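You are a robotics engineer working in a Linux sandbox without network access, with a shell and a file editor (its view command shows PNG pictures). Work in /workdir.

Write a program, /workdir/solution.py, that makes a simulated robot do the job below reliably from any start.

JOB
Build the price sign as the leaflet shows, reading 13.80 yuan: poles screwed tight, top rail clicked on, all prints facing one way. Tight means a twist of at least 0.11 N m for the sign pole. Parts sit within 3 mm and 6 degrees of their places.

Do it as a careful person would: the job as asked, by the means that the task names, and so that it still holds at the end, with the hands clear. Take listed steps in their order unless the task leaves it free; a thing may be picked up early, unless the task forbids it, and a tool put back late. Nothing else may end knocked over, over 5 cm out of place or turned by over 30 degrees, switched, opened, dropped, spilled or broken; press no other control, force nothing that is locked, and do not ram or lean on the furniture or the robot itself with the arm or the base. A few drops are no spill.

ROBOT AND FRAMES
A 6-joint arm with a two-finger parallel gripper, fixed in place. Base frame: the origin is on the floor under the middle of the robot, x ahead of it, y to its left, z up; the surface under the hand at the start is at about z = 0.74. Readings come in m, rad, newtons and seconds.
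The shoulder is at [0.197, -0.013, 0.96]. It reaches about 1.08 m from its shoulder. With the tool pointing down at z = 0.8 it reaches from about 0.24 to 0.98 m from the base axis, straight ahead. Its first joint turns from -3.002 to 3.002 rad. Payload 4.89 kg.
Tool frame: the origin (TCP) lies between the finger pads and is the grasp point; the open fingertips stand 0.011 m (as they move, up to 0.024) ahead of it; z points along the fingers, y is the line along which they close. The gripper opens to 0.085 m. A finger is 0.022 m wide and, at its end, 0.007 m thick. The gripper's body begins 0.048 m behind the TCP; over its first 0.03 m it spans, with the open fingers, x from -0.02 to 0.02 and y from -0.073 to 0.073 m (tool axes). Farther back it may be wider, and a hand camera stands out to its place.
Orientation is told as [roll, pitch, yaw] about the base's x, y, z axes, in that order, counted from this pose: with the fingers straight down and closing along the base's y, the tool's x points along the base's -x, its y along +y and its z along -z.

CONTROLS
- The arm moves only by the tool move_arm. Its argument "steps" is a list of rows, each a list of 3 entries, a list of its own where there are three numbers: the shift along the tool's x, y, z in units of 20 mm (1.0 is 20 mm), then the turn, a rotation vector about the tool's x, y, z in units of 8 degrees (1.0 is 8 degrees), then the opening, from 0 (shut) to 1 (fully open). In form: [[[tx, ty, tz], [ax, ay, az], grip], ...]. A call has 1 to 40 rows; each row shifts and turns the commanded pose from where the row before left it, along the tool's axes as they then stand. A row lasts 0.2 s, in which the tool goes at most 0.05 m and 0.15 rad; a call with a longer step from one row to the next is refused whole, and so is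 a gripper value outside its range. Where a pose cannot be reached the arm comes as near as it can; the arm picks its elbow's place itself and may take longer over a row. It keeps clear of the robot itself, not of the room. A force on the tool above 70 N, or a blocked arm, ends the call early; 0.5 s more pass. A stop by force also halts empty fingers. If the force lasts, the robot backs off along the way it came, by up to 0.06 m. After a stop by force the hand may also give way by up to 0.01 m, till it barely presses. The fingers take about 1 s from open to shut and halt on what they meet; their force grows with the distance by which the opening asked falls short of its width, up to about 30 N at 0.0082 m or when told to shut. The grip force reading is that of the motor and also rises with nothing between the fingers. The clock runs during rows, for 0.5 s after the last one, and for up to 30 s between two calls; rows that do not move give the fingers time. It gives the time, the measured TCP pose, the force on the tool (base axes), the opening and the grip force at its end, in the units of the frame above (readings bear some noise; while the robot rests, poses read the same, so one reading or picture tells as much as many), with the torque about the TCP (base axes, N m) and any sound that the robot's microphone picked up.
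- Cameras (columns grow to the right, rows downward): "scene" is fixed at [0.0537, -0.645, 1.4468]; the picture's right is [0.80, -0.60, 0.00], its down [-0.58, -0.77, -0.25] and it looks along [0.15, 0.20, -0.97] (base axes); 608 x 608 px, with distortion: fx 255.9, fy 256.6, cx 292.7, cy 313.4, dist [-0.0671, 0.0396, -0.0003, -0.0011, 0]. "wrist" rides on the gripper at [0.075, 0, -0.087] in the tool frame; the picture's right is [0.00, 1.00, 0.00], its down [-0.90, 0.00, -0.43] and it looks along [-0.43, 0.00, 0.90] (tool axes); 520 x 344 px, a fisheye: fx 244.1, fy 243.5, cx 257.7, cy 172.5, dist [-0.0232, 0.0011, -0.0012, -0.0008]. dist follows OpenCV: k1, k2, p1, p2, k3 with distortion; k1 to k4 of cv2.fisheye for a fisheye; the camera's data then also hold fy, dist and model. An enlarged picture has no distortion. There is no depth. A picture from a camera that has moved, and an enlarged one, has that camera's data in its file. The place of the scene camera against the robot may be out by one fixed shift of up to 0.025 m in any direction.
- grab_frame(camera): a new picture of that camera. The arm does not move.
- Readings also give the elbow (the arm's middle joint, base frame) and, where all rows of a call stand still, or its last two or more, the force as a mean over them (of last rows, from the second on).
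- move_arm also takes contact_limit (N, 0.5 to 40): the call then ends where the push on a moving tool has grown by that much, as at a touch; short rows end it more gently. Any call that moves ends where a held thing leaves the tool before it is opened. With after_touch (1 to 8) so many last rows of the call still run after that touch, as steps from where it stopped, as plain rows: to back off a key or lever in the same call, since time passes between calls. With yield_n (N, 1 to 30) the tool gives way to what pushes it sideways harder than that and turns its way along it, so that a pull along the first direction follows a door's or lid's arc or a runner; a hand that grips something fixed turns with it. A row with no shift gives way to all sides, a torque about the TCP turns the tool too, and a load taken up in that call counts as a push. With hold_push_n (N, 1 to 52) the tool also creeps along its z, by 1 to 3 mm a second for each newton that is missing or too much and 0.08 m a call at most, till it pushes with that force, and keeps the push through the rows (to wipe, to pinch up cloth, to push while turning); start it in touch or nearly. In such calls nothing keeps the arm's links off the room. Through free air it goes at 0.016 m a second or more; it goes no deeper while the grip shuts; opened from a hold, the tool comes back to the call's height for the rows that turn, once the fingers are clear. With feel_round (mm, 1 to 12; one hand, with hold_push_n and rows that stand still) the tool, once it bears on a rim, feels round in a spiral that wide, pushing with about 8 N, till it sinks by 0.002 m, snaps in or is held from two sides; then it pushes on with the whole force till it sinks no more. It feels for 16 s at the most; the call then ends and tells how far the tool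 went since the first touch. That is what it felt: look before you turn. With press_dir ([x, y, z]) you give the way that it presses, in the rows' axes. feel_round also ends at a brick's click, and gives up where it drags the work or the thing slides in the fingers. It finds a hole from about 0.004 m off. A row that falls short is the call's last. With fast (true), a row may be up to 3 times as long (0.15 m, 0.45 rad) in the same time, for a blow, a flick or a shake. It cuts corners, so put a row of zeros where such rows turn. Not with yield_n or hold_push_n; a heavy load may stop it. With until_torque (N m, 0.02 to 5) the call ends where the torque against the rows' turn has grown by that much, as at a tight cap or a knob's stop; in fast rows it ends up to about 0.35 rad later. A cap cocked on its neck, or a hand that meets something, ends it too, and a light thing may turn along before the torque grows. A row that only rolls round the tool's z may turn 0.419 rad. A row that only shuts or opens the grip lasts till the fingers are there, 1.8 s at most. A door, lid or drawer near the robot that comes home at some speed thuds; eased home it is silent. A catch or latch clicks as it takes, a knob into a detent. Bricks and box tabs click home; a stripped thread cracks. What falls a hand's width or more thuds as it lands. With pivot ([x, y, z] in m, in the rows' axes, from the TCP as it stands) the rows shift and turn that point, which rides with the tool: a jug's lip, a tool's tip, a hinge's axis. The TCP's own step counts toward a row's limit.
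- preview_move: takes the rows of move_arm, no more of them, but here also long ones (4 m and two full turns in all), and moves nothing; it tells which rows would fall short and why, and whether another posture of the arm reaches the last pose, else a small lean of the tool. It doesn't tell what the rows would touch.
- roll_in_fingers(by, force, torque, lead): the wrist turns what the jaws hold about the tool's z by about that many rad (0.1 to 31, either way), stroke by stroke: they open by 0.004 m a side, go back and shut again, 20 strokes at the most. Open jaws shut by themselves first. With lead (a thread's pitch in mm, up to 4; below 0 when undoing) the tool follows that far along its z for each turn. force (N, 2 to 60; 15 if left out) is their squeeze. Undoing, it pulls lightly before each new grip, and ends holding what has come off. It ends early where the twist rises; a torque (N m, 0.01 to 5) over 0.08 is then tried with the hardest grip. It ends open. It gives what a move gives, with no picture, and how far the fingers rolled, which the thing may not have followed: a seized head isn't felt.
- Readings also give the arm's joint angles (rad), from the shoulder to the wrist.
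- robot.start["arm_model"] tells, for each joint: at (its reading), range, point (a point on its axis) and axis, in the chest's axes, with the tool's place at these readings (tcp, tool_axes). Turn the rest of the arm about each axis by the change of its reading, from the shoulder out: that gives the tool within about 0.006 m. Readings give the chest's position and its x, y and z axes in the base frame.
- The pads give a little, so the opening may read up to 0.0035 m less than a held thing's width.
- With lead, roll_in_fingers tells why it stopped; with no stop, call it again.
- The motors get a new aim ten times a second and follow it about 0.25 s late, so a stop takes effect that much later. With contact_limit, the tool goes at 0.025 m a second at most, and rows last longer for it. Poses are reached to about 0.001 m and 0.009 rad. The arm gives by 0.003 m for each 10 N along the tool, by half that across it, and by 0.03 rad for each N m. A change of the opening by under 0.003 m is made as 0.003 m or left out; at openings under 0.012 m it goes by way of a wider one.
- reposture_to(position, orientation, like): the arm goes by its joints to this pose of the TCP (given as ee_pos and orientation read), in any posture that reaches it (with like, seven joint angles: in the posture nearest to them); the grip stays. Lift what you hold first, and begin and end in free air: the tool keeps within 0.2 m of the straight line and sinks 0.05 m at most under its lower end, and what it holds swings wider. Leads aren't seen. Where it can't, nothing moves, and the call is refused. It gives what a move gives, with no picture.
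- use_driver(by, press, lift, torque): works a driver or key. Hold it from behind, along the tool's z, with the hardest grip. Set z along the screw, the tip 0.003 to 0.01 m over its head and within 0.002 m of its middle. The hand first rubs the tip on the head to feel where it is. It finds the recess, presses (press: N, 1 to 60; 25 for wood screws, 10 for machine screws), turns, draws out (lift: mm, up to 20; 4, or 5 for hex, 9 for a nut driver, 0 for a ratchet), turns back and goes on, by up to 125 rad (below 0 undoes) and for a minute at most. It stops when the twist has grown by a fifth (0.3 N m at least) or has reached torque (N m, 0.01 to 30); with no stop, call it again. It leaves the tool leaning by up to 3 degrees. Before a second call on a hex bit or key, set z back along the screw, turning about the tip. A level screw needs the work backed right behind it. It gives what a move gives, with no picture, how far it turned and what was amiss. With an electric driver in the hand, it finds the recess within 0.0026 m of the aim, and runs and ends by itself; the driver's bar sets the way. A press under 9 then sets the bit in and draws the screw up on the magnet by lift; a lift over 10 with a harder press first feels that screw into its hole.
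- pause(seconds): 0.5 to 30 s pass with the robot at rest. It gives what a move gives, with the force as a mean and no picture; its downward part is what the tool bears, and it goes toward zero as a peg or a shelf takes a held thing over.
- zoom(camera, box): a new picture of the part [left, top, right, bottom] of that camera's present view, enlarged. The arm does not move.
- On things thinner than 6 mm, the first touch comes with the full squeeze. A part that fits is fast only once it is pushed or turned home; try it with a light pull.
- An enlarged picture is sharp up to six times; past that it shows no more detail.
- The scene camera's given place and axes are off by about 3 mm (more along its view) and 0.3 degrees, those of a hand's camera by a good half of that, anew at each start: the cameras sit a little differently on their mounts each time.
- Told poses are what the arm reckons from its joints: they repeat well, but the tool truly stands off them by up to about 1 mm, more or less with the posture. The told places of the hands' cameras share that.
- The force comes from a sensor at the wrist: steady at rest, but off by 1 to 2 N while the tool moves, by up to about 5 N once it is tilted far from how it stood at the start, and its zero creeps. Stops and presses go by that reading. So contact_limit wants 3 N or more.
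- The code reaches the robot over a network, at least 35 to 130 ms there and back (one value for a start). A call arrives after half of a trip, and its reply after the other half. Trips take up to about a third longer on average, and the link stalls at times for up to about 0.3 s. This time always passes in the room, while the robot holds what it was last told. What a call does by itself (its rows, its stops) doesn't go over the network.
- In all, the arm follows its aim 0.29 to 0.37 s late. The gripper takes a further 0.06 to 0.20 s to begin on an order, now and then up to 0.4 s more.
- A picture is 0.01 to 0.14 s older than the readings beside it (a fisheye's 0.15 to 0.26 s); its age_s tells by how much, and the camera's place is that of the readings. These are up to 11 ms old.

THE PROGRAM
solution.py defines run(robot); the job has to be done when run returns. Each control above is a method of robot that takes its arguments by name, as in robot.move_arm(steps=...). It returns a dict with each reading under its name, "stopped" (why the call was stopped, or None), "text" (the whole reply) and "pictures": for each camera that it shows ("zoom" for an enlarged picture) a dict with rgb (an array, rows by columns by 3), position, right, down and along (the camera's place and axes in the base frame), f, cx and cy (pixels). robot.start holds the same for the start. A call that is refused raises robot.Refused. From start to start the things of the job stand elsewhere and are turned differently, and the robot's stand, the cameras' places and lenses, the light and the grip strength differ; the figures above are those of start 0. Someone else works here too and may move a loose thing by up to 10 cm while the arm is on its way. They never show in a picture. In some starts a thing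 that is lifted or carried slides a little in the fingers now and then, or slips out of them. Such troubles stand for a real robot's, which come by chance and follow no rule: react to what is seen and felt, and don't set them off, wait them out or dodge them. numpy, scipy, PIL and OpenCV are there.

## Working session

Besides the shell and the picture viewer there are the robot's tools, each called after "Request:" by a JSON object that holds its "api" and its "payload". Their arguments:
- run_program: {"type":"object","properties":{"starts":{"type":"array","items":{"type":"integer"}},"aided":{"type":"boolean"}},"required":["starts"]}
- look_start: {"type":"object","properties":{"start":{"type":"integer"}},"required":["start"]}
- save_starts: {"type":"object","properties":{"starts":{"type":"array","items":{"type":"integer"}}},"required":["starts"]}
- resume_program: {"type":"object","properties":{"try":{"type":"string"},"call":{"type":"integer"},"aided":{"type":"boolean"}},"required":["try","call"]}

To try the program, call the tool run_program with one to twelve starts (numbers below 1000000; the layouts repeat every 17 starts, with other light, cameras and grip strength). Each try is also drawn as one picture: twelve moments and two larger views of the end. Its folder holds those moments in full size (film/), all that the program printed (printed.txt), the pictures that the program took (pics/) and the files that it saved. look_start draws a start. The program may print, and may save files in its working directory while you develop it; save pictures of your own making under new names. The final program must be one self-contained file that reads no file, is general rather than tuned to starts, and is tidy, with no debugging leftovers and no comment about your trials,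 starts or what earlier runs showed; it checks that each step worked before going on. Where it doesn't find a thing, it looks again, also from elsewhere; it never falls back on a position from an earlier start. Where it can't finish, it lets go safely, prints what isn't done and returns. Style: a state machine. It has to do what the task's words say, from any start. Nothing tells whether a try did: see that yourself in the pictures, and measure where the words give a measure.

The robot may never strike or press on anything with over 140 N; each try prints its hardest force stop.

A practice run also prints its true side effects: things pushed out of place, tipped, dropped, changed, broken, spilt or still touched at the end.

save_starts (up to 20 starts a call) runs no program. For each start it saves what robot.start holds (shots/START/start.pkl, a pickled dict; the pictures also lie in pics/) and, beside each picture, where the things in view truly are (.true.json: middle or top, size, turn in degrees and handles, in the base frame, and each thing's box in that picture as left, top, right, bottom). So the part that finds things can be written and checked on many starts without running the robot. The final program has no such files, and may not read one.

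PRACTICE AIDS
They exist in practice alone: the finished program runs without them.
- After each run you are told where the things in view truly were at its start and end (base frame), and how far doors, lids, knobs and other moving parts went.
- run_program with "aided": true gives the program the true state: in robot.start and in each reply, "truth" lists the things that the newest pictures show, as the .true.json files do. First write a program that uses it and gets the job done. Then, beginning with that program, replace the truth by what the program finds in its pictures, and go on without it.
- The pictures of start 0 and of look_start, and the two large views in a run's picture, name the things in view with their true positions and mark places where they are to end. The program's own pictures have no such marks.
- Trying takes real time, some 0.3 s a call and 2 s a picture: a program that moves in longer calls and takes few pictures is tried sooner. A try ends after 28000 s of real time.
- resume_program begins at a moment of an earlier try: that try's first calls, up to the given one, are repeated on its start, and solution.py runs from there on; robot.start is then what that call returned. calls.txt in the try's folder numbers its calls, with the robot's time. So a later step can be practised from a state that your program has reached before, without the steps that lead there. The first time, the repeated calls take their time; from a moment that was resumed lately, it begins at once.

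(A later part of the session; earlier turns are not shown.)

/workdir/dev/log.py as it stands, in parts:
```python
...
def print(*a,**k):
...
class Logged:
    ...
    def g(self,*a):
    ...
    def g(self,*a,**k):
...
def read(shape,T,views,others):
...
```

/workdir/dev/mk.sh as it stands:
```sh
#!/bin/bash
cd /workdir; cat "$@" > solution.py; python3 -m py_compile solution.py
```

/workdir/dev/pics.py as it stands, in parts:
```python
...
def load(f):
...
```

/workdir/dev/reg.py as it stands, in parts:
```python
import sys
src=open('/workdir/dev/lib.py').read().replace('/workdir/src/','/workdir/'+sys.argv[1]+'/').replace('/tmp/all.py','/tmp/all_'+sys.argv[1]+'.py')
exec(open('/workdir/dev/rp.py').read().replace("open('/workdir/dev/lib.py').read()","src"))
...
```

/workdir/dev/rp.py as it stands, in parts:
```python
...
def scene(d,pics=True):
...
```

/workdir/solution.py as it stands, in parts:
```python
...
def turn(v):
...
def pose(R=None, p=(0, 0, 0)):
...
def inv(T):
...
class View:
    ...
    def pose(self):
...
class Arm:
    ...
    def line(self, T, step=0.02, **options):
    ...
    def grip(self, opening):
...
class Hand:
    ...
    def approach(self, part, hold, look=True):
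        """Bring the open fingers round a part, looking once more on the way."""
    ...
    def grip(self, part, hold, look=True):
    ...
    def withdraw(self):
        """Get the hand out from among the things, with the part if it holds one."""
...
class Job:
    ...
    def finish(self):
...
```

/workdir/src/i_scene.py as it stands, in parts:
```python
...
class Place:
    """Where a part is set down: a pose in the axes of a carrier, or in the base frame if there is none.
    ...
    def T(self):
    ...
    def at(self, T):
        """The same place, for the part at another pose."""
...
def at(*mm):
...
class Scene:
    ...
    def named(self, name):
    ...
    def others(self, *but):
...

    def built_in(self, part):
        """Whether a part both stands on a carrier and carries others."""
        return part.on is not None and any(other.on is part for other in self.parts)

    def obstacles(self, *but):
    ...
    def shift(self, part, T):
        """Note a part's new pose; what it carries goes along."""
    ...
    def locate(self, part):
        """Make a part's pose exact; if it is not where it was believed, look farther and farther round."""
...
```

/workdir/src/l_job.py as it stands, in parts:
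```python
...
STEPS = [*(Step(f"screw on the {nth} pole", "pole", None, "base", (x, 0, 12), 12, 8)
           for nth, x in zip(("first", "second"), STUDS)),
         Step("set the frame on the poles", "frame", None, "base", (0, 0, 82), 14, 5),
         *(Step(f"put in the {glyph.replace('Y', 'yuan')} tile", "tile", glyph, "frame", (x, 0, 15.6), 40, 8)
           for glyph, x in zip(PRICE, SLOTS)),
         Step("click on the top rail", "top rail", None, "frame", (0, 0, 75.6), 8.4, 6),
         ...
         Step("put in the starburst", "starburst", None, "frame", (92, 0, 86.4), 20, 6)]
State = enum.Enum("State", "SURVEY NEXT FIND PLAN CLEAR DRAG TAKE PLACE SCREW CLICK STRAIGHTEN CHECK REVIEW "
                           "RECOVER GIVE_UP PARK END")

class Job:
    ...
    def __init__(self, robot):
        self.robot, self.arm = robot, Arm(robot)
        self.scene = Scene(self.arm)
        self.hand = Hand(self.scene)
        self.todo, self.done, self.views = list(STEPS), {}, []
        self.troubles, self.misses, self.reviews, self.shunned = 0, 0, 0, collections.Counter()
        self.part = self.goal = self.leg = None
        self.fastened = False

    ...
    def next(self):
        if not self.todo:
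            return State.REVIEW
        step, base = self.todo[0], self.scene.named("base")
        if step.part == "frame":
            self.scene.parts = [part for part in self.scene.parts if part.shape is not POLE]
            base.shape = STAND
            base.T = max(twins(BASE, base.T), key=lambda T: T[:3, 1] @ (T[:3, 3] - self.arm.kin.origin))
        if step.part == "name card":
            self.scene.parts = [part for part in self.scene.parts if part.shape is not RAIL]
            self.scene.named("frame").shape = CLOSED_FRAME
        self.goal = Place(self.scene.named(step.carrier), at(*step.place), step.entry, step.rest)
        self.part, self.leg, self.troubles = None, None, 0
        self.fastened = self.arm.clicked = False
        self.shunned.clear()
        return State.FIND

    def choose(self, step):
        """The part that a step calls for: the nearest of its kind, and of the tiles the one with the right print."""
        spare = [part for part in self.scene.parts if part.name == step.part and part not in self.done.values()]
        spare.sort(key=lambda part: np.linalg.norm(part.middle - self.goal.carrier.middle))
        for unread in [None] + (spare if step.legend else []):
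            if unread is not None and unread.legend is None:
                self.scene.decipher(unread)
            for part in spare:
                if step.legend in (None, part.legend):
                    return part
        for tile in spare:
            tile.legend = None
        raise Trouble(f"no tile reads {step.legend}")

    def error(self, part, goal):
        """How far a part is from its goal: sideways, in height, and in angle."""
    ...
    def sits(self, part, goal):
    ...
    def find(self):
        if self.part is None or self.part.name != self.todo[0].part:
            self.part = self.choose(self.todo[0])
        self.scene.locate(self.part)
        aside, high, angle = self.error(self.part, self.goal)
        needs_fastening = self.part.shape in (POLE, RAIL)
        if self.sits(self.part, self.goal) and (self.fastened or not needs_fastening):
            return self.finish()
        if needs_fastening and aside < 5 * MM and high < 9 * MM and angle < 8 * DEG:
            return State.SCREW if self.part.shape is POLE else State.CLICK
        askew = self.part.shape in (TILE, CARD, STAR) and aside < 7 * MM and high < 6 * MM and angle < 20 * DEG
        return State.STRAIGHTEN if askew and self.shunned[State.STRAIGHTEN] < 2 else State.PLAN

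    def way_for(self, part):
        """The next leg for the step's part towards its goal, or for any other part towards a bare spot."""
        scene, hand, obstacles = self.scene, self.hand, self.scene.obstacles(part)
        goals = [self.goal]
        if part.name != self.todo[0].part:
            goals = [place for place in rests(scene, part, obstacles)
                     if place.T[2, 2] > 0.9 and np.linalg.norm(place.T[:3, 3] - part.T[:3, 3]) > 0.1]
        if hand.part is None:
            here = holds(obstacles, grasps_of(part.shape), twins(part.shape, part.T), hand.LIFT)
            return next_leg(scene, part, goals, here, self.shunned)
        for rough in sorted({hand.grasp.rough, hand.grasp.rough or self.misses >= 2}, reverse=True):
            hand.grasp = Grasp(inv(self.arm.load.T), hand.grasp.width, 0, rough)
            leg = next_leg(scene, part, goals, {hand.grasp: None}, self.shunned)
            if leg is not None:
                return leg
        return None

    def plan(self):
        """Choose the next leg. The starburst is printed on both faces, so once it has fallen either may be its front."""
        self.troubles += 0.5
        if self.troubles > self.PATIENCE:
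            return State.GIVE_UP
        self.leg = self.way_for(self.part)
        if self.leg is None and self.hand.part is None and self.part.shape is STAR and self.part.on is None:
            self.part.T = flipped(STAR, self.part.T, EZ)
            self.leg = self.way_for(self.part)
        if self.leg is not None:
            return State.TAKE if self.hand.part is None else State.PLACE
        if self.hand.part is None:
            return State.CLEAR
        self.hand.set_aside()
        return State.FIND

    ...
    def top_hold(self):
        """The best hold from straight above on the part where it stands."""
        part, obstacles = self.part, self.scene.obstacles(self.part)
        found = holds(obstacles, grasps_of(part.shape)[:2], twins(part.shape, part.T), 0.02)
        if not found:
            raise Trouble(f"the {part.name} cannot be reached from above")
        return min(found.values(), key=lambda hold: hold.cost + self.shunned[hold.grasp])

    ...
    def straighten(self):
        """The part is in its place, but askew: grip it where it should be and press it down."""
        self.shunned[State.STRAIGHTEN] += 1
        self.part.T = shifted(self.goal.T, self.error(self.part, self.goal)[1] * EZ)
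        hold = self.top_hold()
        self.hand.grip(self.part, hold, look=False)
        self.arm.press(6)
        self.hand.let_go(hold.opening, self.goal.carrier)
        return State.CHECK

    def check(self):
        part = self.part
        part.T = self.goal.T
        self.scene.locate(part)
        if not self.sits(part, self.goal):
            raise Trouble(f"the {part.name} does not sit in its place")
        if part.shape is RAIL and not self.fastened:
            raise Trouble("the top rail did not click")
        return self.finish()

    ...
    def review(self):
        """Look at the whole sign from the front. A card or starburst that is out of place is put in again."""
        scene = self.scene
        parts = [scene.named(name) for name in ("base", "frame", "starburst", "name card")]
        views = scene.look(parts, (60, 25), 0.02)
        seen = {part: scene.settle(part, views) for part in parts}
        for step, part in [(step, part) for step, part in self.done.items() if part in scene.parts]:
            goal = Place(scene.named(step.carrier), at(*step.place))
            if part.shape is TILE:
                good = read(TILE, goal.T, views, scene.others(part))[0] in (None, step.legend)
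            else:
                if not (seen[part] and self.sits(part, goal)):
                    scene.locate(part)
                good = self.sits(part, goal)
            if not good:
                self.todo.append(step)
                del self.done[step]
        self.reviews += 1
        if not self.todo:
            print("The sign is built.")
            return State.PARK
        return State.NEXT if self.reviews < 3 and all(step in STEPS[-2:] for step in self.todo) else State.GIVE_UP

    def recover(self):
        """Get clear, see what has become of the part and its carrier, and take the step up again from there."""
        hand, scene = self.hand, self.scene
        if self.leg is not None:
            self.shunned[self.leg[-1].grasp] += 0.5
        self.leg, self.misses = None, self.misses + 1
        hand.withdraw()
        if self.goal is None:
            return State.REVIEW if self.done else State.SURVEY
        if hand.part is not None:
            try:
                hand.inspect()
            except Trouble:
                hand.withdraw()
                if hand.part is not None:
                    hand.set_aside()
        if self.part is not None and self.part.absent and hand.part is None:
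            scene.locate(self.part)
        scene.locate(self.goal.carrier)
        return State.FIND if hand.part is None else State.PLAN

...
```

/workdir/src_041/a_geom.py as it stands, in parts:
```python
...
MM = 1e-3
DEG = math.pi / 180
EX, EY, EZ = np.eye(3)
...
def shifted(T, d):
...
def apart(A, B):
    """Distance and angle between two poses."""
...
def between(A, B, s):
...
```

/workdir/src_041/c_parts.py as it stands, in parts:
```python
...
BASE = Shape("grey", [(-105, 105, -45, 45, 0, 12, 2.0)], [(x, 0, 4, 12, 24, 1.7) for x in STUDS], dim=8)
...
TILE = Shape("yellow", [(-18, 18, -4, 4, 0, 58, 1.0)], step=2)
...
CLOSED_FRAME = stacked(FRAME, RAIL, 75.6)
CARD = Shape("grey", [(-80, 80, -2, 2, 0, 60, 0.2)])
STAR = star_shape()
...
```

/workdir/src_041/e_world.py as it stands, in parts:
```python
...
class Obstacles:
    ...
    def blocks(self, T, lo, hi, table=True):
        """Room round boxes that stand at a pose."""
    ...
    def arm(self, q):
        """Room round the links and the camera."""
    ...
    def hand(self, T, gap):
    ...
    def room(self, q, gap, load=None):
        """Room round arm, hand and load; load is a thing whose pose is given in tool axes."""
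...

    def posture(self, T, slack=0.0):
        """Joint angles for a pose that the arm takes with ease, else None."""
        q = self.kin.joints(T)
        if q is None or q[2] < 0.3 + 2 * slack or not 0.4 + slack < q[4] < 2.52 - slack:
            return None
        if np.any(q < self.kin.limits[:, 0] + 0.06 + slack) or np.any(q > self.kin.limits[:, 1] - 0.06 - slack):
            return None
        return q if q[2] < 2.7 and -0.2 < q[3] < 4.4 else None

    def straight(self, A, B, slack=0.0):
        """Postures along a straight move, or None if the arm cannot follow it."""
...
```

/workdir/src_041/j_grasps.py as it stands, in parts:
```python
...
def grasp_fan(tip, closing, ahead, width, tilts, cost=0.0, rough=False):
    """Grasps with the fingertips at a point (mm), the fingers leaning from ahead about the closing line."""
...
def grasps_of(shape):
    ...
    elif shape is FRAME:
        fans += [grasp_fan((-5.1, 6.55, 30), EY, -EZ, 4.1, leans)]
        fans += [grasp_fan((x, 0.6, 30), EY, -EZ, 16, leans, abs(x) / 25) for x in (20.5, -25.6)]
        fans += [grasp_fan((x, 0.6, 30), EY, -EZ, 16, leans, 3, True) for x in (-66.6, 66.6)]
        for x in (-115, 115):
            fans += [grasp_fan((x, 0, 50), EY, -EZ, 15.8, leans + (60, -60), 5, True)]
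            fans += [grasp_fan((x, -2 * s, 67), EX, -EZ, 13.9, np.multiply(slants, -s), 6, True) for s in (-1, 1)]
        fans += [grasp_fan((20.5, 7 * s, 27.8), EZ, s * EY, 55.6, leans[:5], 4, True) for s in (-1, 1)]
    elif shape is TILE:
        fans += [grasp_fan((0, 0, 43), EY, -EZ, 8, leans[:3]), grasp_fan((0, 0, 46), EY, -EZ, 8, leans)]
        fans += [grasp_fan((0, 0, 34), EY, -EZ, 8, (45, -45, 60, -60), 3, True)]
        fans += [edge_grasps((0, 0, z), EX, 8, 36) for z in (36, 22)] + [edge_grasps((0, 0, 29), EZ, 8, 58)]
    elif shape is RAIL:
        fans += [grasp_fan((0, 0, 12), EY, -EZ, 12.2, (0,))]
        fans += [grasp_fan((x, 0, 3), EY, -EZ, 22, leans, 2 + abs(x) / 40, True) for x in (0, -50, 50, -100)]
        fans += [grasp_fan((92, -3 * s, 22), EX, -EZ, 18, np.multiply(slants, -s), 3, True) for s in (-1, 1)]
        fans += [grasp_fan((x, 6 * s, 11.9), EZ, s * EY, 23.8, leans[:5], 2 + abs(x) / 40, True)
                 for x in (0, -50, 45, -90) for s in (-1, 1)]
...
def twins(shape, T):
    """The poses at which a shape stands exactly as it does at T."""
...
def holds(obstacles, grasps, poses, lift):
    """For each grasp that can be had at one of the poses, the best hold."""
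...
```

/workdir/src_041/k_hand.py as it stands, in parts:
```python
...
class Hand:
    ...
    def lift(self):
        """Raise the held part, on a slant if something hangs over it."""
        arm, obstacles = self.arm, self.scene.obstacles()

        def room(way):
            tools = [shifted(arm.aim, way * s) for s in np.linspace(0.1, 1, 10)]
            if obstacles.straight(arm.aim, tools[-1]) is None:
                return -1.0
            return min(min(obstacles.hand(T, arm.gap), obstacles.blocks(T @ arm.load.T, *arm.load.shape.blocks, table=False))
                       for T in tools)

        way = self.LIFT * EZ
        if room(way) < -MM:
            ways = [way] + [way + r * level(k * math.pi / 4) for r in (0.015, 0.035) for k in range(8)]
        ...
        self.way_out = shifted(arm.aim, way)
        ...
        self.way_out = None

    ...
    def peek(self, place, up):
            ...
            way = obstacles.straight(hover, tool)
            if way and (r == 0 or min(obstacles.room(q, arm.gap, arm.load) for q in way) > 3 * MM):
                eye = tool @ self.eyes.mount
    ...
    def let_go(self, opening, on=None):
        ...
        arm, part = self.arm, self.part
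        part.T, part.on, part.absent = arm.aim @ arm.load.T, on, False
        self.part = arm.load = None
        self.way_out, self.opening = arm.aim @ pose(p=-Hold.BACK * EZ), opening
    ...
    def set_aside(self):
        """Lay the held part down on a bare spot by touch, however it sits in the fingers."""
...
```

```bash
cd /workdir; python3 - <<'E'
import sys
sys.path.insert(0,'/workdir/dev'); from sub import *
sub('e_world.py','''    def posture(self, T, slack=0.0):
''','''    def sweep(self, A, B, gap, load):
        """The least room round hand and load on a short straight move, its start left out."""
        n = int(apart(A, B)[0] / 0.004) + 1
        tools = [between(A, B, (i + 1) / n) for i in range(n)]
        return min(min(self.hand(T, gap), self.blocks(T @ load.T, *load.shape.blocks, table=False)) for T in tools)

    def posture(self, T, slack=0.0):
''')
cut('k_hand.py','''            tools = [shifted(arm.aim, way * s) for s in np.linspace(0.1, 1, 10)]''','''
        way = self.LIFT * EZ''','''            end = shifted(arm.aim, way)
            return obstacles.sweep(arm.aim, end, arm.gap, arm.load) if obstacles.straight(arm.aim, end) else -1.0
''')
sub('k_hand.py','''            if way and (r == 0 or min(obstacles.room(q, arm.gap, arm.load) for q in way) > 3 * MM):''',
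'''            if way and (r == 0 or min(obstacles.arm(way[-1]), obstacles.sweep(hover, tool, arm.gap, arm.load)) > 4 * MM):''')
sub('k_hand.py','''        part.T, part.on, part.absent = arm.aim @ arm.load.T, on, False
''','''        self.scene.shift(part, arm.aim @ arm.load.T)
        part.on, part.absent = on, False
''')
sub('j_grasps.py','''    elif shape is TILE:
''','''    elif shape is CLOSED_FRAME:
        fans += [grasp_fan((0, 0, 87.6), EY, -EZ, 12.2, (0,))]
    elif shape is TILE:
''')
sub('i_scene.py','''    def built_in(self, part):
        """Whether a part both stands on a carrier and carries others."""
        return part.on is not None and any(other.on is part for other in self.parts)
''','''    def laden(self, part):
        return any(other.on is part for other in self.parts)

    def built_in(self, part):
        """Whether a part both stands on a carrier and carries others."""
        return part.on is not None and self.laden(part)
''')
f='l_job.py'
sub(f,'''State = enum.Enum("State", "SURVEY NEXT FIND PLAN CLEAR DRAG TAKE PLACE SCREW CLICK STRAIGHTEN CHECK REVIEW "
                           "RECOVER GIVE_UP PARK END")''','''FRAME_STEP = STEPS[2]
State = enum.Enum("State", "SURVEY NEXT FIND PLAN CLEAR DRAG TAKE PLACE SCREW CLICK STRAIGHTEN CHECK REVIEW "
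                           "RESEAT RECOVER GIVE_UP PARK END")''')
sub(f,'''self.troubles, self.misses, self.reviews, self.shunned''','''self.troubles, self.misses, self.setbacks, self.shunned''')
sub(f,'''        if step.part == "frame":
''','''        if step is FRAME_STEP and base.shape is BASE:
''')
sub(f,'''        self.goal = Place(self.scene.named(step.carrier), at(*step.place), step.entry, step.rest)
        self.part, self.leg, self.troubles = None, None, 0
''','''        self.goal, self.part, self.leg, self.troubles = self.goal_of(step), None, None, 0
''')
sub(f,'''    def choose(self, step):
''','''    def goal_of(self, step):
        return Place(self.scene.named(step.carrier), at(*step.place), step.entry, step.rest)

    def choose(self, step):
''')
cut(f,'''        askew = self.part.shape in (TILE, CARD, STAR)''','''
    def way_for''','''        play = 12 * MM if self.todo[0] is FRAME_STEP else 6.5 * MM
        if not needs_fastening and max(aside, high) < play and angle < 20 * DEG and self.shunned[State.STRAIGHTEN] < 2:
            return State.STRAIGHTEN
        return State.GIVE_UP if self.scene.laden(self.part) else State.PLAN
''')
sub(f,'''            return State.GIVE_UP
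        self.leg = self.way_for(self.part)
''','''            return State.GIVE_UP
        frame = self.done.get(FRAME_STEP)
        if frame is not None and frame.T[2, 2] < math.cos(4 * DEG) and not self.sits(frame, self.goal_of(FRAME_STEP)):
            return State.RESEAT
        self.leg = self.way_for(self.part)
''')
sub(f,'''        part, obstacles = self.part, self.scene.obstacles(self.part)
        found = holds(obstacles, grasps_of(part.shape)[:2], twins(part.shape, part.T), 0.02)
''','''        part, obstacles = self.part, self.scene.obstacles(self.part)
        upright = [grasp for grasp in grasps_of(part.shape) if grasp.G[2, 2] < -0.99 and not grasp.rough]
        found = holds(obstacles, upright, twins(part.shape, part.T), 0.02)
''')
sub(f,'''        self.part.T = shifted(self.goal.T, self.error(self.part, self.goal)[1] * EZ)
        hold = self.top_hold()
''','''        self.scene.shift(self.part, shifted(self.goal.T, self.error(self.part, self.goal)[1] * EZ))
        hold = self.top_hold()
''')
sub(f,'''        part.T = self.goal.T
        self.scene.locate(part)
''','''        self.scene.shift(part, self.goal.T)
        self.scene.locate(part)
''')
sub(f,'''            goal = Place(scene.named(step.carrier), at(*step.place))
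''','''            goal = self.goal_of(step)
''')
cut(f,'''        self.reviews += 1
''','''
    def recover''','''        if not self.todo:
            print("The sign is built.")
            return State.PARK
        self.setbacks += 1
        return State.NEXT if self.setbacks < 4 and all(step in STEPS[-2:] for step in self.todo) else State.GIVE_UP

    def reseat(self):
        """The frame has been knocked askew on the poles: put down what is in the hand and go back to that step."""
        if self.hand.part is not None:
            self.hand.set_aside()
            self.scene.locate(self.part)
        del self.done[FRAME_STEP]
        self.todo.insert(0, FRAME_STEP)
        self.setbacks += 1
        return State.NEXT if self.setbacks < 4 else State.GIVE_UP
''')
E
sed -n 80,140p dev/log.py; cat dev/askew.py; dev/lg 044_start76 200 | grep -B14 -A22 "TAKE: the tile is no"
```

```text
_wrap(Job,'error',lambda s,r,p,g:r[0]<0.03 and '%s %.1f %.1f %.1f°'%(p.name,r[0]*1000,r[1]*1000,r[2]/DEG))
_wrap(Job,'plan',lambda s,r:s.leg and '%s rough=%s w=%.0f open=%s goal=%s carrier=%s z=%s p=%s'%(s.part.name,s.leg[2].grasp.rough,s.leg[2].grasp.width*1000,[round(h.opening*1000) for h in (s.leg[0],s.leg[2]) if h],s.leg[1] is s.goal,s.leg[1].carrier and s.leg[1].carrier.name,s.leg[2].grasp.G[:3,2],s.leg[2].grasp.G[:3,3]*1000))
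_wrap(Scene,'discover',lambda s,r,v:' '.join('%s(%.0f,%.0f)'%(p.name,*(p.middle[:2]*1000)) for p in s.parts if p.on is None))
_wrap(Scene,'guesses',lambda s,r,p,*a:p.name+' '+' '.join(str(np.round(apply(T,p.shape.middle)*1000).astype(int)) for T in r))
_wrap(Hand,'drag',lambda s,r,p,h,w:'%s z=%s way %s'%(p.name,(h.T@h.grasp.G)[:3,2],w*1000))
_read=read
def read(shape,T,views,others):
    r=_read(shape,T,views,others); print('      read',r[0],'' if r[1] is T else 'FLIPPED'); return r
_calibrate=calibrate
def calibrate(v):
    r=_calibrate(v); print('     cal %.2f'%r,untwist(v[0].camera.fix)*1000); return r
def _state(name):
    f=getattr(Job,name)
    def g(self):
        print('==',name,'call',self.robot.n,'t %.0f'%self.robot.last['t'],'real %.0f'%(_t.time()-_T0)); return f(self)
    setattr(Job,name,g)
for _s in State:
    if _s is not State.END: _state(_s.name.lower())
def run(robot):
    job=Job(Logged(robot))
    if 'prepare' in globals(): prepare(job)
    try: job.run()
    except Exception: print('CRASH '+_tb.format_exc())

def prepare(job):
    import random
    rng=random.Random(int(job.robot.start['pictures']['wrist']['rgb'].sum())%9973)
    plan={STEPS[-1]:rng.choice((2,6,6)),STEPS[-2]:6,rng.choice(STEPS[3:8]):rng.choice((2,6,6))}; sits=job.sits
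    def s(part,goal):
        r=sits(part,goal); step=job.todo[0] if job.todo else None
        if r and plan.get(step,0)>0: plan[step]-=1; return False
        return r
    job.sits=s; ease=job.hand.ease_out; arm=job.arm; jammed=set()
    def e(carrier):
        jam=job.todo[0] not in jammed and rng.random()<0.6; jammed.add(job.todo[0])
        if jam:
            T=arm.aim@arm.load.T; arm.move(T@at(0,1.3,0)@pose(turn(EX*-3*DEG))@inv(arm.load.T),0.002)
        name=job.hand.part.name; settle=arm.settle
        def st(): settle(); print('INJECT: weigh',name,'jam' if jam else 'free',job.hand.unladen-arm.force)
        arm.settle=st
        try: ease(carrier)
        finally: arm.settle=settle
    job.hand.ease_out=e
== check call 259 t 667
 fit 47 settle FRAME OK 0.88 0.83 393 [-0.5 -0. -0.3] [ 0. -0. -0.2] ERR [ 1. -0.3 0.4] tilt 0/0
 fit 48 settle TILE OK 0.93 0.83 63 [0.1 0.3 0.3] [0.1 0.1 0.2] ERR [ 0.6 0.4 -0. ] tilt 0/0
 read 1 
 error tile 0.3 0.3 0.2°
Done: put in the 1 tile.
== find call 267 t 680
 fit 49 settle TILE_HOLDER OK 0.77 0.75 331 [-0. 1. -0.1] [ 0.1 0.1 -0.1] 
 fit 50 settle TILE OK 0.77 0.85 82 [ 0.1 -0.3 0.1] [ 0.3 -0. -0.2] ERR [ 0.1 -0.5 -1.3] tilt 0/0
 read 3 
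== plan call 275 t 692
 plan tile rough=False w=8 open=[26, 26] goal=True carrier=frame z=[ 0. 0. -1.] p=[ 0. 0. 70.5]
== take call 275 t 692
 fit 51 approach TILE BAD 0.51 0.54 42 [0. 0.2 0.1] [-0.2 0.4 0.3] ERR [ 0.4 -0.3 -1.1] tilt 0/0
TAKE: the tile is no longer where it was
== recover call 280 t 699
 fit 52 settle STAND OK 0.99 0.98 304 [ 0. -0.2 0.8] [-0.1 0. -0. ] ERR [ 1.2 -0.5 -0.2] tilt 0/0
 fit 53 settle FRAME OK 0.94 0.90 573 [-0.4 0. -0.3] [0.2 0.3 0.2] ERR [ 1. -0.3 0.9] tilt 0/0
== find call 288 t 712
 fit 54 settle TILE_HOLDER OK 0.76 0.71 322 [-0.3 -0.6 0.6] [-0.1 -0.2 -0.1] 
 fit 55 settle TILE OK 0.93 0.94 101 [0.4 0.3 0.5] [ 0. 0.2 -0.3] ERR [ 0.1 -0.7 -0.3] tilt 0/0
 read 3 
== plan call 296 t 725
 plan tile rough=False w=8 open=[26, 26] goal=True carrier=frame z=[ 0. 0. -1.] p=[ 0. 0. 67.5]
== take call 296 t 725
 fit 56 approach TILE OK 0.65 0.67 56 [-0.5 0.1 0.1] [-0.2 0.2 0.5] ERR [-0.2 -0.5 -0.2] tilt 0/0
 [303] mv{7, cl7} [0.0873, 0.4472, 0.8192]; F[-0.4, -0.5, 0.5]; gap 0.0255
== place call 305 t 738
 fit 57 inspect TILE OK 0.99 0.96 73 [0. 0.2 0.9] [-0. -0.6 -0.1] ERR [ 1.1 -0. 0.3] tilt 1/0
 fit 58 line_up FRAME OK 0.76 0.79 71 [ 0.6 0.4 -0. ] [-0.1 -0.1 0.1] ERR [1.5 0.1 0.9] tilt 0/0
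 height 44.9 off [-0.8 1. ]
 [313] mv{27, cl4} [0.4346, 0.5676, 0.9434]; F[-0.5, -0.4, 0.2]; gap 0.0088; TOUCH 6
 height 38.4 off [-1. 0.4]
 [314] mv{5, push8} [0.4348, 0.5677, 0.9303]; F[-0.6, -0.6, 0.0]; gap 0.0088
 height 22.6 off [-1. 0.2]
 [316] mv{16, cl4} [0.4344, 0.5679, 0.9056]; F[-0.7, 0.0, 0.8]; gap 0.0088; TOUCH 14
 height 0.6 off [-1.4 0.3]
```

```bash
cd /workdir; cat > dev/knock.py <<'E'

def prepare(job):
    import random
    rng=random.Random(int(job.robot.start['pictures']['wrist']['rgb'].sum())%9973)
    when=rng.choice(STEPS[2:9]); side=rng.choice((-1,1)); yaw=rng.choice((-2.5,2.5)); finish=job.finish; fired=[]
    def f():
        step=job.todo[0]; part=job.part; r=finish()
        if step is when and not fired:
            fired.append(1); sc,arm,hand=job.scene,job.arm,job.hand; fr=sc.named('frame')
            part=part if step is STEPS[8] else fr
            gs=[g for g in grasps_of(part.shape) if g.G[2,2]<-0.99 and not g.rough and g.width>0.01]
            hold=min(holds(sc.obstacles(part),gs,[part.T],0.02).values(),key=lambda h:h.cost)
            hand.approach(part,hold,look=False); arm.grip(0); A=arm.aim; P=fr.T@at(70*side,0,0)
            M=P@pose(turn(EY*side*7.5*DEG))@inv(P); arm.line(shifted(M@A,0.002*EZ),0.002)
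            M=P@pose(turn(EZ*yaw*DEG)@turn(EY*side*7*DEG))@inv(P); arm.line(shifted(M@A,0.001*EZ),0.002)
            hand.withdraw(); print('INJECT: knocked after',step.words,side,yaw)
        return r
    job.finish=f
E
dev/mk.sh src/[a-l]_*.py dev/log.py dev/knock.py; python3 -c "
import ast;ast.parse(open('solution.py').read())"
```

```text
(no output)
```

Request:
{"api": "run_program", "payload": {"starts": [77,78,79,80,81,82], "aided": true}}

```text
start 77: the program ran to its end; ended at 1402 s after 689 calls; force stops 0; side effects: none; picture: runs/045_start77/film.png
truly, at the start (base frame, m): sign base middle [0.588, 0.139, 0.752], turned -126.0 degrees; price frame middle [0.845, -0.136, 0.782], turned -103.0 degrees; yuan tile middle [0.684, 0.37, 0.781], turned -84.0 degrees; number one tile middle [0.755, 0.459, 0.781], turned -84.0 degrees; number three tile middle [0.667, 0.531, 0.781], turned -84.0 degrees; number eight tile middle [0.749, 0.513, 0.781], turned -84.0 degrees; number zero tile middle [0.678, 0.424, 0.781], turned -84.0 degrees; name card middle [0.568, -0.1, 0.782], turned -84.0 degrees; orange starburst middle [0.545, -0.233, 0.795], turned -84.0 degrees; sign pole middle [0.887, -0.171, 0.751], turned 123.0 degrees; sign pole middle [0.766, 0.035, 0.751], turned 130.0 degrees; top rail middle [0.722, -0.214, 0.751], turned 80.0 degrees; number seven tile middle [0.673, 0.478, 0.781], turned -84.0 degrees; tile holder middle [0.716, 0.455, 0.754], turned -84.0 degrees; number five tile middle [0.761, 0.406, 0.781], turned -84.0 degrees
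truly, at the end (base frame, m): sign base middle [0.589, 0.139, 0.752], turned -126.0 degrees; price frame middle [0.589, 0.139, 0.864], turned -125.0 degrees; yuan tile middle [0.639, 0.21, 0.867], turned -125.0 degrees; number one tile middle [0.615, 0.177, 0.867], turned -125.0 degrees; number three tile middle [0.592, 0.143, 0.867], turned -125.0 degrees; number eight tile middle [0.562, 0.101, 0.867], turned -125.0 degrees; number zero tile middle [0.538, 0.068, 0.867], turned -125.0 degrees; name card middle [0.601, 0.157, 0.939], turned -125.0 degrees; orange starburst middle [0.536, 0.064, 0.952], turned -125.0 degrees; sign pole middle [0.548, 0.082, 0.794], turned 54.0 degrees; sign pole middle [0.629, 0.196, 0.794], turned -170.0 degrees; top rail middle [0.589, 0.139, 0.913], turned -125.0 degrees; card holder middle [0.547, -0.142, 0.756], turned -84.0 degrees
INJECT: knocked after put in the yuan tile 1 2.5
PLACE: the frame is no longer where it was
The sign is built.

start 78: the program ran to its end; ended at 1230 s after 580 calls; force stops 0; side effects: none; picture: runs/045_start78/film.png
truly, at the start (base frame, m): sign base middle [0.363, 0.652, 0.752], turned -84.0 degrees; price frame middle [0.689, 0.709, 0.782], turned 1.0 degrees; yuan tile middle [0.152, 0.554, 0.781], turned -5.0 degrees; number one tile middle [0.078, 0.641, 0.781], turned -5.0 degrees; number three tile middle [-0.01, 0.568, 0.781], turned -5.0 degrees; number eight tile middle [0.024, 0.645, 0.781], turned -5.0 degrees; number zero tile middle [0.098, 0.559, 0.781], turned -5.0 degrees; name card middle [0.672, 0.548, 0.782], turned 0.0 degrees; orange starburst middle [0.802, 0.51, 0.795], turned 0.0 degrees; sign pole middle [0.764, 0.593, 0.751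], turned 95.0 degrees; sign pole middle [0.795, 0.446, 0.754], turned -40.0 degrees; top rail middle [0.693, 0.641, 0.755], turned -2.0 degrees; number seven tile middle [0.044, 0.563, 0.781], turned -5.0 degrees; tile holder middle [0.075, 0.601, 0.754], turned -5.0 degrees; number five tile middle [0.132, 0.636, 0.781], turned -5.0 degrees
truly, at the end (base frame, m): sign base middle [0.363, 0.651, 0.752], turned -84.0 degrees; price frame middle [0.363, 0.651, 0.864], turned -84.0 degrees; yuan tile middle [0.353, 0.738, 0.867], turned -84.0 degrees; number one tile middle [0.358, 0.696, 0.867], turned -84.0 degrees; number three tile middle [0.362, 0.656, 0.867], turned -84.0 degrees; number eight tile middle [0.368, 0.606, 0.867], turned -84.0 degrees; number zero tile middle [0.372, 0.564, 0.867], turned -84.0 degrees; name card middle [0.361, 0.673, 0.939], turned -84.0 degrees; orange starburst middle [0.373, 0.56, 0.952], turned -84.0 degrees; sign pole middle [0.37, 0.581, 0.794], turned -180.0 degrees; sign pole middle [0.355, 0.72, 0.794], turned -84.0 degrees; top rail middle [0.363, 0.651, 0.913], turned -84.0 degrees; card holder middle [0.712, 0.523, 0.756], turned 0.0 degrees; leaflet middle [0.422, 0.918, 0.873], turned -13.0 degrees
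INJECT: knocked after put in the 0 tile -1 -2.5
The sign is built.

start 79: the program ran to its end; ended at 1507 s after 745 calls; force stops 0; side effects: none; picture: runs/045_start79/film.png
truly, at the start (base frame, m): sign base middle [0.431, 0.58, 0.752], turned 159.0 degrees; price frame middle [0.741, 0.726, 0.782], turned 30.0 degrees; yuan tile middle [0.221, 0.447, 0.781], turned -1.0 degrees; number one tile middle [0.141, 0.528, 0.781], turned -1.0 degrees; number three tile middle [0.059, 0.449, 0.781], turned -1.0 degrees; number eight tile middle [0.087, 0.529, 0.781], turned -1.0 degrees; number zero tile middle [0.167, 0.448, 0.781], turned -1.0 degrees; name card middle [0.665, 0.469, 0.782], turned 5.0 degrees; orange starburst middle [0.798, 0.443, 0.795], turned 5.0 degrees; sign pole middle [0.886, 0.407, 0.751], turned 83.0 degrees; sign pole middle [0.413, 0.444, 0.751], turned 33.0 degrees; top rail middle [0.704, 0.582, 0.751], turned -11.0 degrees; card holder middle [0.707, 0.448, 0.756], turned 5.0 degrees
truly, at the end (base frame, m): sign base middle [0.431, 0.579, 0.752], turned 159.0 degrees; price frame middle [0.43, 0.58, 0.864], turned -21.0 degrees; name card middle [0.41, 0.587, 0.939], turned -21.0 degrees; orange starburst middle [0.516, 0.547, 0.952], turned -21.0 degrees; sign pole middle [0.496, 0.555, 0.794], turned -130.0 degrees; sign pole middle [0.365, 0.604, 0.794], turned -106.0 degrees; top rail middle [0.43, 0.58, 0.913], turned -21.0 degrees; number five tile middle [0.195, 0.528, 0.781], turned -1.0 degrees; number seven tile middle [0.113, 0.449, 0.781], turned -1.0 degrees; tile holder middle [0.14, 0.489, 0.754], turned -1.0 degrees
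INJECT: knocked after put in the 8 tile 1 -2.5
PLACE: the tile has shifted in the fingers
TAKE: the tile is no longer where it was
The sign is built.

start 80: the program ran to its end; ended at 1260 s after 650 calls; force stops 0; side effects: none; picture: runs/045_start80/film.png
truly, at the start (base frame, m): sign base middle [0.329, 0.468, 0.752], turned -15.0 degrees; price frame middle [0.801, 0.75, 0.782], turned 159.0 degrees; yuan tile middle [0.266, 0.69, 0.781], turned 9.0 degrees; number one tile middle [0.173, 0.756, 0.781], turned 9.0 degrees; number three tile middle [0.106, 0.664, 0.781], turned 9.0 degrees; number eight tile middle [0.12, 0.747, 0.781], turned 9.0 degrees; number zero tile middle [0.212, 0.681, 0.781], turned 9.0 degrees; name card middle [0.665, 0.521, 0.782], turned 3.0 degrees; orange starburst middle [0.796, 0.491, 0.795], turned 3.0 degrees; sign pole middle [0.501, 0.495, 0.751], turned 141.0 degrees; sign pole middle [0.812, 0.617, 0.751], turned 179.0 degrees; top rail middle [0.615, 0.622, 0.755], turned -20.0 degrees; number seven tile middle [0.159, 0.672, 0.781], turned 9.0 degrees; tile holder middle [0.179, 0.717, 0.754], turned 9.0 degrees; number five tile middle [0.226, 0.764, 0.781], turned 9.0 degrees
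truly, at the end (base frame, m): sign base middle [0.329, 0.468, 0.752], turned -15.0 degrees; price frame middle [0.329, 0.468, 0.864], turned -15.0 degrees; yuan tile middle [0.245, 0.49, 0.867], turned -15.0 degrees; number one tile middle [0.284, 0.479, 0.867], turned -15.0 degrees; number three tile middle [0.324, 0.469, 0.867], turned -15.0 degrees; number eight tile middle [0.373, 0.455, 0.867], turned -15.0 degrees; number zero tile middle [0.413, 0.444, 0.867], turned -15.0 degrees; name card middle [0.308, 0.473, 0.939], turned -15.0 degrees; orange starburst middle [0.417, 0.443, 0.952], turned -15.0 degrees; sign pole middle [0.262, 0.486, 0.794], turned -127.0 degrees; sign pole middle [0.397, 0.45, 0.794], turned -141.0 degrees; top rail middle [0.329, 0.468, 0.913], turned -15.0 degrees; leaflet middle [0.45, 0.94, 0.873], turned -1.0 degrees; card holder middle [0.706, 0.498, 0.756], turned 3.0 degrees; number five tile middle [0.226, 0.764, 0.781], turned 9.0 degrees
INJECT: knocked after put in the yuan tile 1 2.5
PLACE: the frame is no longer where it was
The sign is built.

start 81: the program ran to its end; ended at 1187 s after 589 calls; force stops 0; side effects: none; picture: runs/045_start81/film.png
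truly, at the start (base frame, m): sign base middle [0.38, 0.654, 0.752], turned -34.0 degrees; price frame middle [0.648, 0.712, 0.782], turned -170.0 degrees; yuan tile middle [0.18, 0.616, 0.781], turned 3.0 degrees; number one tile middle [0.095, 0.692, 0.781], turned 3.0 degrees; number three tile middle [0.019, 0.608, 0.781], turned 3.0 degrees; number eight tile middle [0.041, 0.689, 0.781], turned 3.0 degrees; number zero tile middle [0.126, 0.613, 0.781], turned 3.0 degrees; name card middle [0.667, 0.511, 0.782], turned -8.0 degrees; orange starburst middle [0.79, 0.456, 0.795], turned -8.0 degrees; sign pole middle [0.829, 0.508, 0.763], turned 105.0 degrees; sign pole middle [0.487, 0.407, 0.751], turned -41.0 degrees; top rail middle [0.704, 0.588, 0.755], turned -3.0 degrees; number five tile middle [0.149, 0.695, 0.781], turned 3.0 degrees; number seven tile middle [0.073, 0.61, 0.781], turned 3.0 degrees; tile holder middle [0.097, 0.652, 0.754], turned 3.0 degrees; leaflet middle [0.485, 0.889, 0.873], turned -6.0 degrees
truly, at the end (base frame, m): sign base middle [0.38, 0.654, 0.752], turned -34.0 degrees; price frame middle [0.38, 0.654, 0.864], turned -34.0 degrees; yuan tile middle [0.308, 0.704, 0.867], turned -34.0 degrees; number one tile middle [0.342, 0.68, 0.867], turned -34.0 degrees; number three tile middle [0.375, 0.657, 0.867], turned -34.0 degrees; number eight tile middle [0.417, 0.628, 0.867], turned -34.0 degrees; number zero tile middle [0.451, 0.605, 0.867], turned -34.0 degrees; name card middle [0.361, 0.667, 0.939], turned -35.0 degrees; orange starburst middle [0.455, 0.602, 0.952], turned -34.0 degrees; sign pole middle [0.322, 0.694, 0.794], turned -91.0 degrees; sign pole middle [0.438, 0.614, 0.794], turned -123.0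 degrees; top rail middle [0.38, 0.654, 0.913], turned -34.0 degrees; number seven tile middle [0.073, 0.61, 0.781], turned 3.0 degrees; number five tile middle [0.149, 0.695, 0.781], turned 3.0 degrees; tile holder middle [0.097, 0.652, 0.754], turned 3.0 degrees
INJECT: knocked after put in the 8 tile -1 2.5
PLACE: the frame is no longer where it was
The sign is built.

start 82: the program ran to its end; ended at 1610 s after 853 calls; force stops 0; side effects: none; picture: runs/045_start82/film.png
truly, at the start (base frame, m): sign base middle [0.375, 0.58, 0.752], turned 83.0 degrees; price frame middle [0.604, 0.792, 0.782], turned -174.0 degrees; yuan tile middle [0.138, 0.549, 0.781], turned -17.0 degrees; number one tile middle [0.085, 0.649, 0.781], turned -17.0 degrees; number three tile middle [-0.016, 0.597, 0.781], turned -17.0 degrees; number eight tile middle [0.033, 0.665, 0.781], turned -17.0 degrees; number zero tile middle [0.087, 0.565, 0.781], turned -17.0 degrees; name card middle [0.662, 0.556, 0.782], turned 17.0 degrees; orange starburst middle [0.797, 0.558, 0.795], turned 17.0 degrees; sign pole middle [0.353, 0.723, 0.754], turned 101.0 degrees; sign pole middle [0.492, 0.516, 0.751], turned 63.0 degrees; top rail middle [0.639, 0.699, 0.751], turned -163.0 degrees; number seven tile middle [0.035, 0.581, 0.781], turned -17.0 degrees; tile holder middle [0.073, 0.611, 0.754], turned -17.0 degrees; number five tile middle [0.136, 0.633, 0.781], turned -17.0 degrees
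truly, at the end (base frame, m): sign base middle [0.374, 0.58, 0.752], turned 83.0 degrees; price frame middle [0.374, 0.579, 0.864], turned -97.0 degrees; yuan tile middle [0.385, 0.666, 0.867], turned -97.0 degrees; number one tile middle [0.38, 0.625, 0.867], turned -97.0 degrees; number three tile middle [0.374, 0.584, 0.867], turned -97.0 degrees; number eight tile middle [0.369, 0.534, 0.867], turned -97.0 degrees; number zero tile middle [0.364, 0.492, 0.867], turned -97.0 degrees; name card middle [0.377, 0.601, 0.939], turned -97.0 degrees; orange starburst middle [0.363, 0.488, 0.952], turned -97.0 degrees; sign pole middle [0.383, 0.649, 0.794], turned -105.0 degrees; sign pole middle [0.365, 0.51, 0.794], turned -140.0 degrees; top rail middle [0.374, 0.579, 0.913], turned -97.0 degrees; card holder middle [0.708, 0.544, 0.756], turned 17.0 degrees
INJECT: knocked after set the frame on the poles 1 -2.5
PLACE: the frame is no longer where it was
PLACE: the part slipped out of the fingers
PLACE: the part slipped out of the fingers
TAKE: the top rail is no longer where it was
The sign is built.
```

```bash
cd /workdir; for s in 77 78 79 80 81 82; do echo "$s: $(grep -E '^== (reseat|straighten|drag|clear)' runs/045_start$s/log.txt | cut -d' ' -f2 | tr '\n' ' ')"; done; dev/lg 045_start78 170 | grep -A42 INJECT | grep -v "^ read"; echo ======; dev/lg 045_start79 170 | grep -A40 INJECT| grep -v "^ read"
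```

```text
77: reseat straighten 
78: 
79: reseat straighten 
80: reseat straighten 
81: reseat straighten 
82: reseat straighten 
INJECT: knocked after put in the 0 tile -1 -2.5
== find call 453 t 1008
 fit 78 settle RAIL OK 0.98 0.91 522 [ 0.2 0. -2. ] [ 1.8 -0.3 0. ] ERR [-0.2 0.5 -0.8] tilt 2/0
== plan call 461 t 1018
 plan top rail rough=False w=12 open=[30, 30] goal=True carrier=frame z=[ 0. 0. -1.] p=[ 0. 0. 36.5]
== take call 461 t 1018
 fit 79 approach RAIL OK 1.00 0.95 174 [0.5 0.8 0.3] [ 0.4 -0.4 0. ] ERR [-0.3 1. 0.6] tilt 1/0
 [468] mv{7, cl7} [0.6921, 0.6414, 0.7765]; F[0.6, 2.0, 0.7]; gap 0.0304
== place call 470 t 1037
 fit 80 inspect RAIL OK 1.00 0.77 70 [ 0.2 -0.2 -0.6] [ 0.2 -0.1 -0. ] ERR [-1.6 0.3 -1. ] tilt 0/1
 fit 81 line_up FRAME OK 0.62 0.59 80 [-0.4 -0.1 -0. ] [ 0.1 -0. -1.1] ERR! [ 1.1 1.6 -7.8] tilt 0/5
 height 13.3 off [-0.1 -0. ]
 [478] mv{10, cl4} [0.3619, 0.6528, 0.9427]; F[0.2, 2.6, 0.0]; gap 0.0127; TOUCH 5
 height 7.8 off [ 0.4 -0. ]
 [479] mv{5, push8} [0.362, 0.6526, 0.9425]; F[0.5, 2.0, 8.1]; gap 0.0127
 height 7.6 off [ 0.6 -0.2]
 [481] mv{7, cl4} [0.3619, 0.6518, 0.9419]; F[1.1, 1.6, 0.0]; gap 0.0127; TOUCH 3
 height 7.0 off [ 1.4 -0.3]
 [482] mv{5, push8, feel_round: 3} [0.3637, 0.6492, 0.9354]; F[0.7, 4.1, 0.7]; gap 0.0127; went [0.0015, -0.0032, -0.0037]; stopped in row 5: it sank and bears again, or 
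 height 0.4 off [2.2 1.5]
 [484] mv{4, cl4} [0.3635, 0.6496, 0.9351]; F[0.0, 4.2, 0.9]; gap 0.0127; TOUCH 3
 height 0.3 off [2.1 1.2]
== click call 484 t 1070
 [485] mv{5, push20} [0.3632, 0.6501, 0.9333]; F[-2.3, 5.5, 18.1]; gap 0.0127; heard: snap
== check call 488 t 1077
 fit 82 settle FRAME OK 0.95 0.83 249 [1.6 0.7 0.9] [-0.3 -0.5 0.9] ERR [-2. 0. 1.1] tilt 0/0
 fit 83 settle RAIL OK 0.90 0.83 223 [ 0.5 -0.5 -0.4] [0.3 0.2 0. ] ERR [-1.7 -0.4 0.6] tilt 0/0
 error top rail 0.8 0.4 0.4°
Done: click on the top rail.
== find call 496 t 1089
 fit 84 settle CARD_HOLDER OK 0.90 0.89 366 [ 0.8 -0.8 3.4] [ 0. -0. 0.] 
 fit 85 settle CARD OK 0.98 0.95 166 [-0.5 0.2 0.5] [ 0.2 -0.1 -0. ] ERR [0.5 0.8 1. ] tilt 0/0
== plan call 504 t 1103
 plan name card rough=False w=4 open=[22, 22] goal=True carrier=frame z=[ 0.3 0. -1. ] p=[-6.3 0. 59.6]
== take call 504 t 1103
 fit 86 approach CARD OK 1.00 1.00 143 [-0.5 0.2 -0.1] [-0.1 0.3 0. ] ERR [0.1 1.1 0.9] tilt 0/0
 [511] mv{6, cl7} [0.6657, 0.5485, 0.8117]; F[0.9, 2.1, 0.3]; gap 0.0237
== place call 513 t 1118
 fit 87 inspect CARD OK 0.97 0.98 75 [ 0.6 -0.1 0.2] [-0. -0.2 0. ] ERR [-0.8 0.4 0.5] tilt 1/1
 fit 88 line_up CLOSED_FRAME OK 0.89 0.87 184 [ 0.5 0.4 -0.2] [ 0.2 -0. 0. ] ERR [-1.5 0.3 0.9] tilt 0/0
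 height 17.8 off [0.7 0.2]
 [521] mv{12, cl4} [0.3602, 0.6798, 0.9686]; F[1.4, 1.1, 0.4]; gap 0.0041; TOUCH 12
======
INJECT: knocked after put in the 8 tile 1 -2.5
== find call 381 t 880
 guesses tile holder [141 490 754] [141 489 754]
 fit 65 settle TILE_HOLDER OK 0.67 0.69 312 [-0.3 -1.3 -0.2] [ 0. -0.1 -0.2] 
 fit 66 settle TILE OK 0.96 0.95 136 [ 0.4 -0.3 2. ] [-0.4 -0.3 0. ] ERR [ 0.4 -0.1 1.3] tilt 1/0
== plan call 389 t 893
 plan tile rough=False w=8 open=[26, 26] goal=True carrier=frame z=[ 0. 0. -1.] p=[ 0. 0. 67.5]
== take call 389 t 893
 fit 67 approach TILE OK 0.97 0.97 85 [-0.3 1.3 -0. ] [ 0.5 -0.2 0. ] ERR [0.1 1. 1.2] tilt 0/0
 [396] mv{7, cl7} [0.1668, 0.4493, 0.8206]; F[0.2, 0.0, -0.1]; gap 0.0264
== place call 398 t 910
 fit 68 inspect TILE OK 0.95 0.56 70 [-0.5 0.3 0.3] [-0. 0.6 -0.2] ERR [0. 0.9 1.5] tilt 1/1
 fit 69 inspect TILE OK 0.95 0.56 70 [-0.5 0.3 0.3] [-0. 0.6 -0.2] ERR [0. 0.9 1.5] tilt 1/1
 fit 70 inspect TILE OK 1.00 1.00 68 [6.7 0.6 2. ] [ 0.3 -9. -0.1] ERR [-0.4 0.9 0.5] tilt 11/1
 fit 71 line_up FRAME OK 0.72 0.65 67 [0.2 2.4 0. ] [-0. -0. -1.5] ERR! [-4.2 -1.7 -6.6] tilt 0/5
PLACE: the tile has shifted in the fingers
== recover call 403 t 917
 fit 72 inspect TILE OK 1.00 0.96 68 [-0.2 0.1 0.2] [ 0.1 0.1 -0. ] ERR [-0.5 1.2 0.7] tilt 11/1
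 fit 73 settle STAND OK 0.95 0.91 164 [-0.2 -0. 1.6] [-0.1 0.2 -0.1] ERR [0.2 0. 0.9] tilt 1/0
 fit 74 settle FRAME OK 0.85 0.85 338 [-0.5 0.1 6.1] [-1.5 5.3 -0.8] ERR [-0.5 -0.3 0.9] tilt 6/6
== plan call 412 t 931
 error frame 3.8 8.0 5.4°
== reseat call 412 t 931
 [416] mv{16, cl5} [0.0555, 0.6961, 0.8077]; F[0.7, 0.6, 0.4]; gap 0.0088; TOUCH 8
 guesses tile [ 63 695 746]
 fit 75 settle TILE OK 1.00 0.99 205 [-0.6 -1.8 -0.6] [-2.6 0.2 -2.9] ERR [-0.9 1.7 0. ] tilt 90/90
== find call 438 t 979
 fit 76 settle STAND OK 0.93 0.87 191 [-0.3 -1. -1.3] [-0. -0.1 0.2] ERR [-0.1 -1. -0.4] tilt 1/0
 fit 77 settle FRAME OK 0.93 0.89 439 [-0.4 0.4 0.9] [-0. 0. -0.3] ERR [-1.2 -0.8 0.4] tilt 6/6
 error frame 4.1 9.0 5.5°
== straighten call 446 t 991
 error frame 4.1 9.0 5.5°
 [451] mv{6, cl7} [0.4523, 0.5711, 0.8855]; F[-0.3, 0.2, -0.3]; gap 0.0335
 [453] mv{5, push6} [0.4517, 0.572, 0.8848]; F[-2.1, 3.2, 5.4]; gap 0.016
== check call 456 t 1013
 fit 78 settle STAND OK 0.96 0.92 123 [0.6 1.6 0.8] [ 0. -0.1 0. ] ERR [0.4 0.6 0.3] tilt 0/0
 fit 79 settle FRAME OK 0.91 0.86 362 [-0.7 -1.5 0.8] [ 0.2 -0.3 -0. ] ERR [ 0.2 -0.8 1.1] tilt 0/0
 error frame 1.9 0.8 0.4°
Done: set the frame on the poles.
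```

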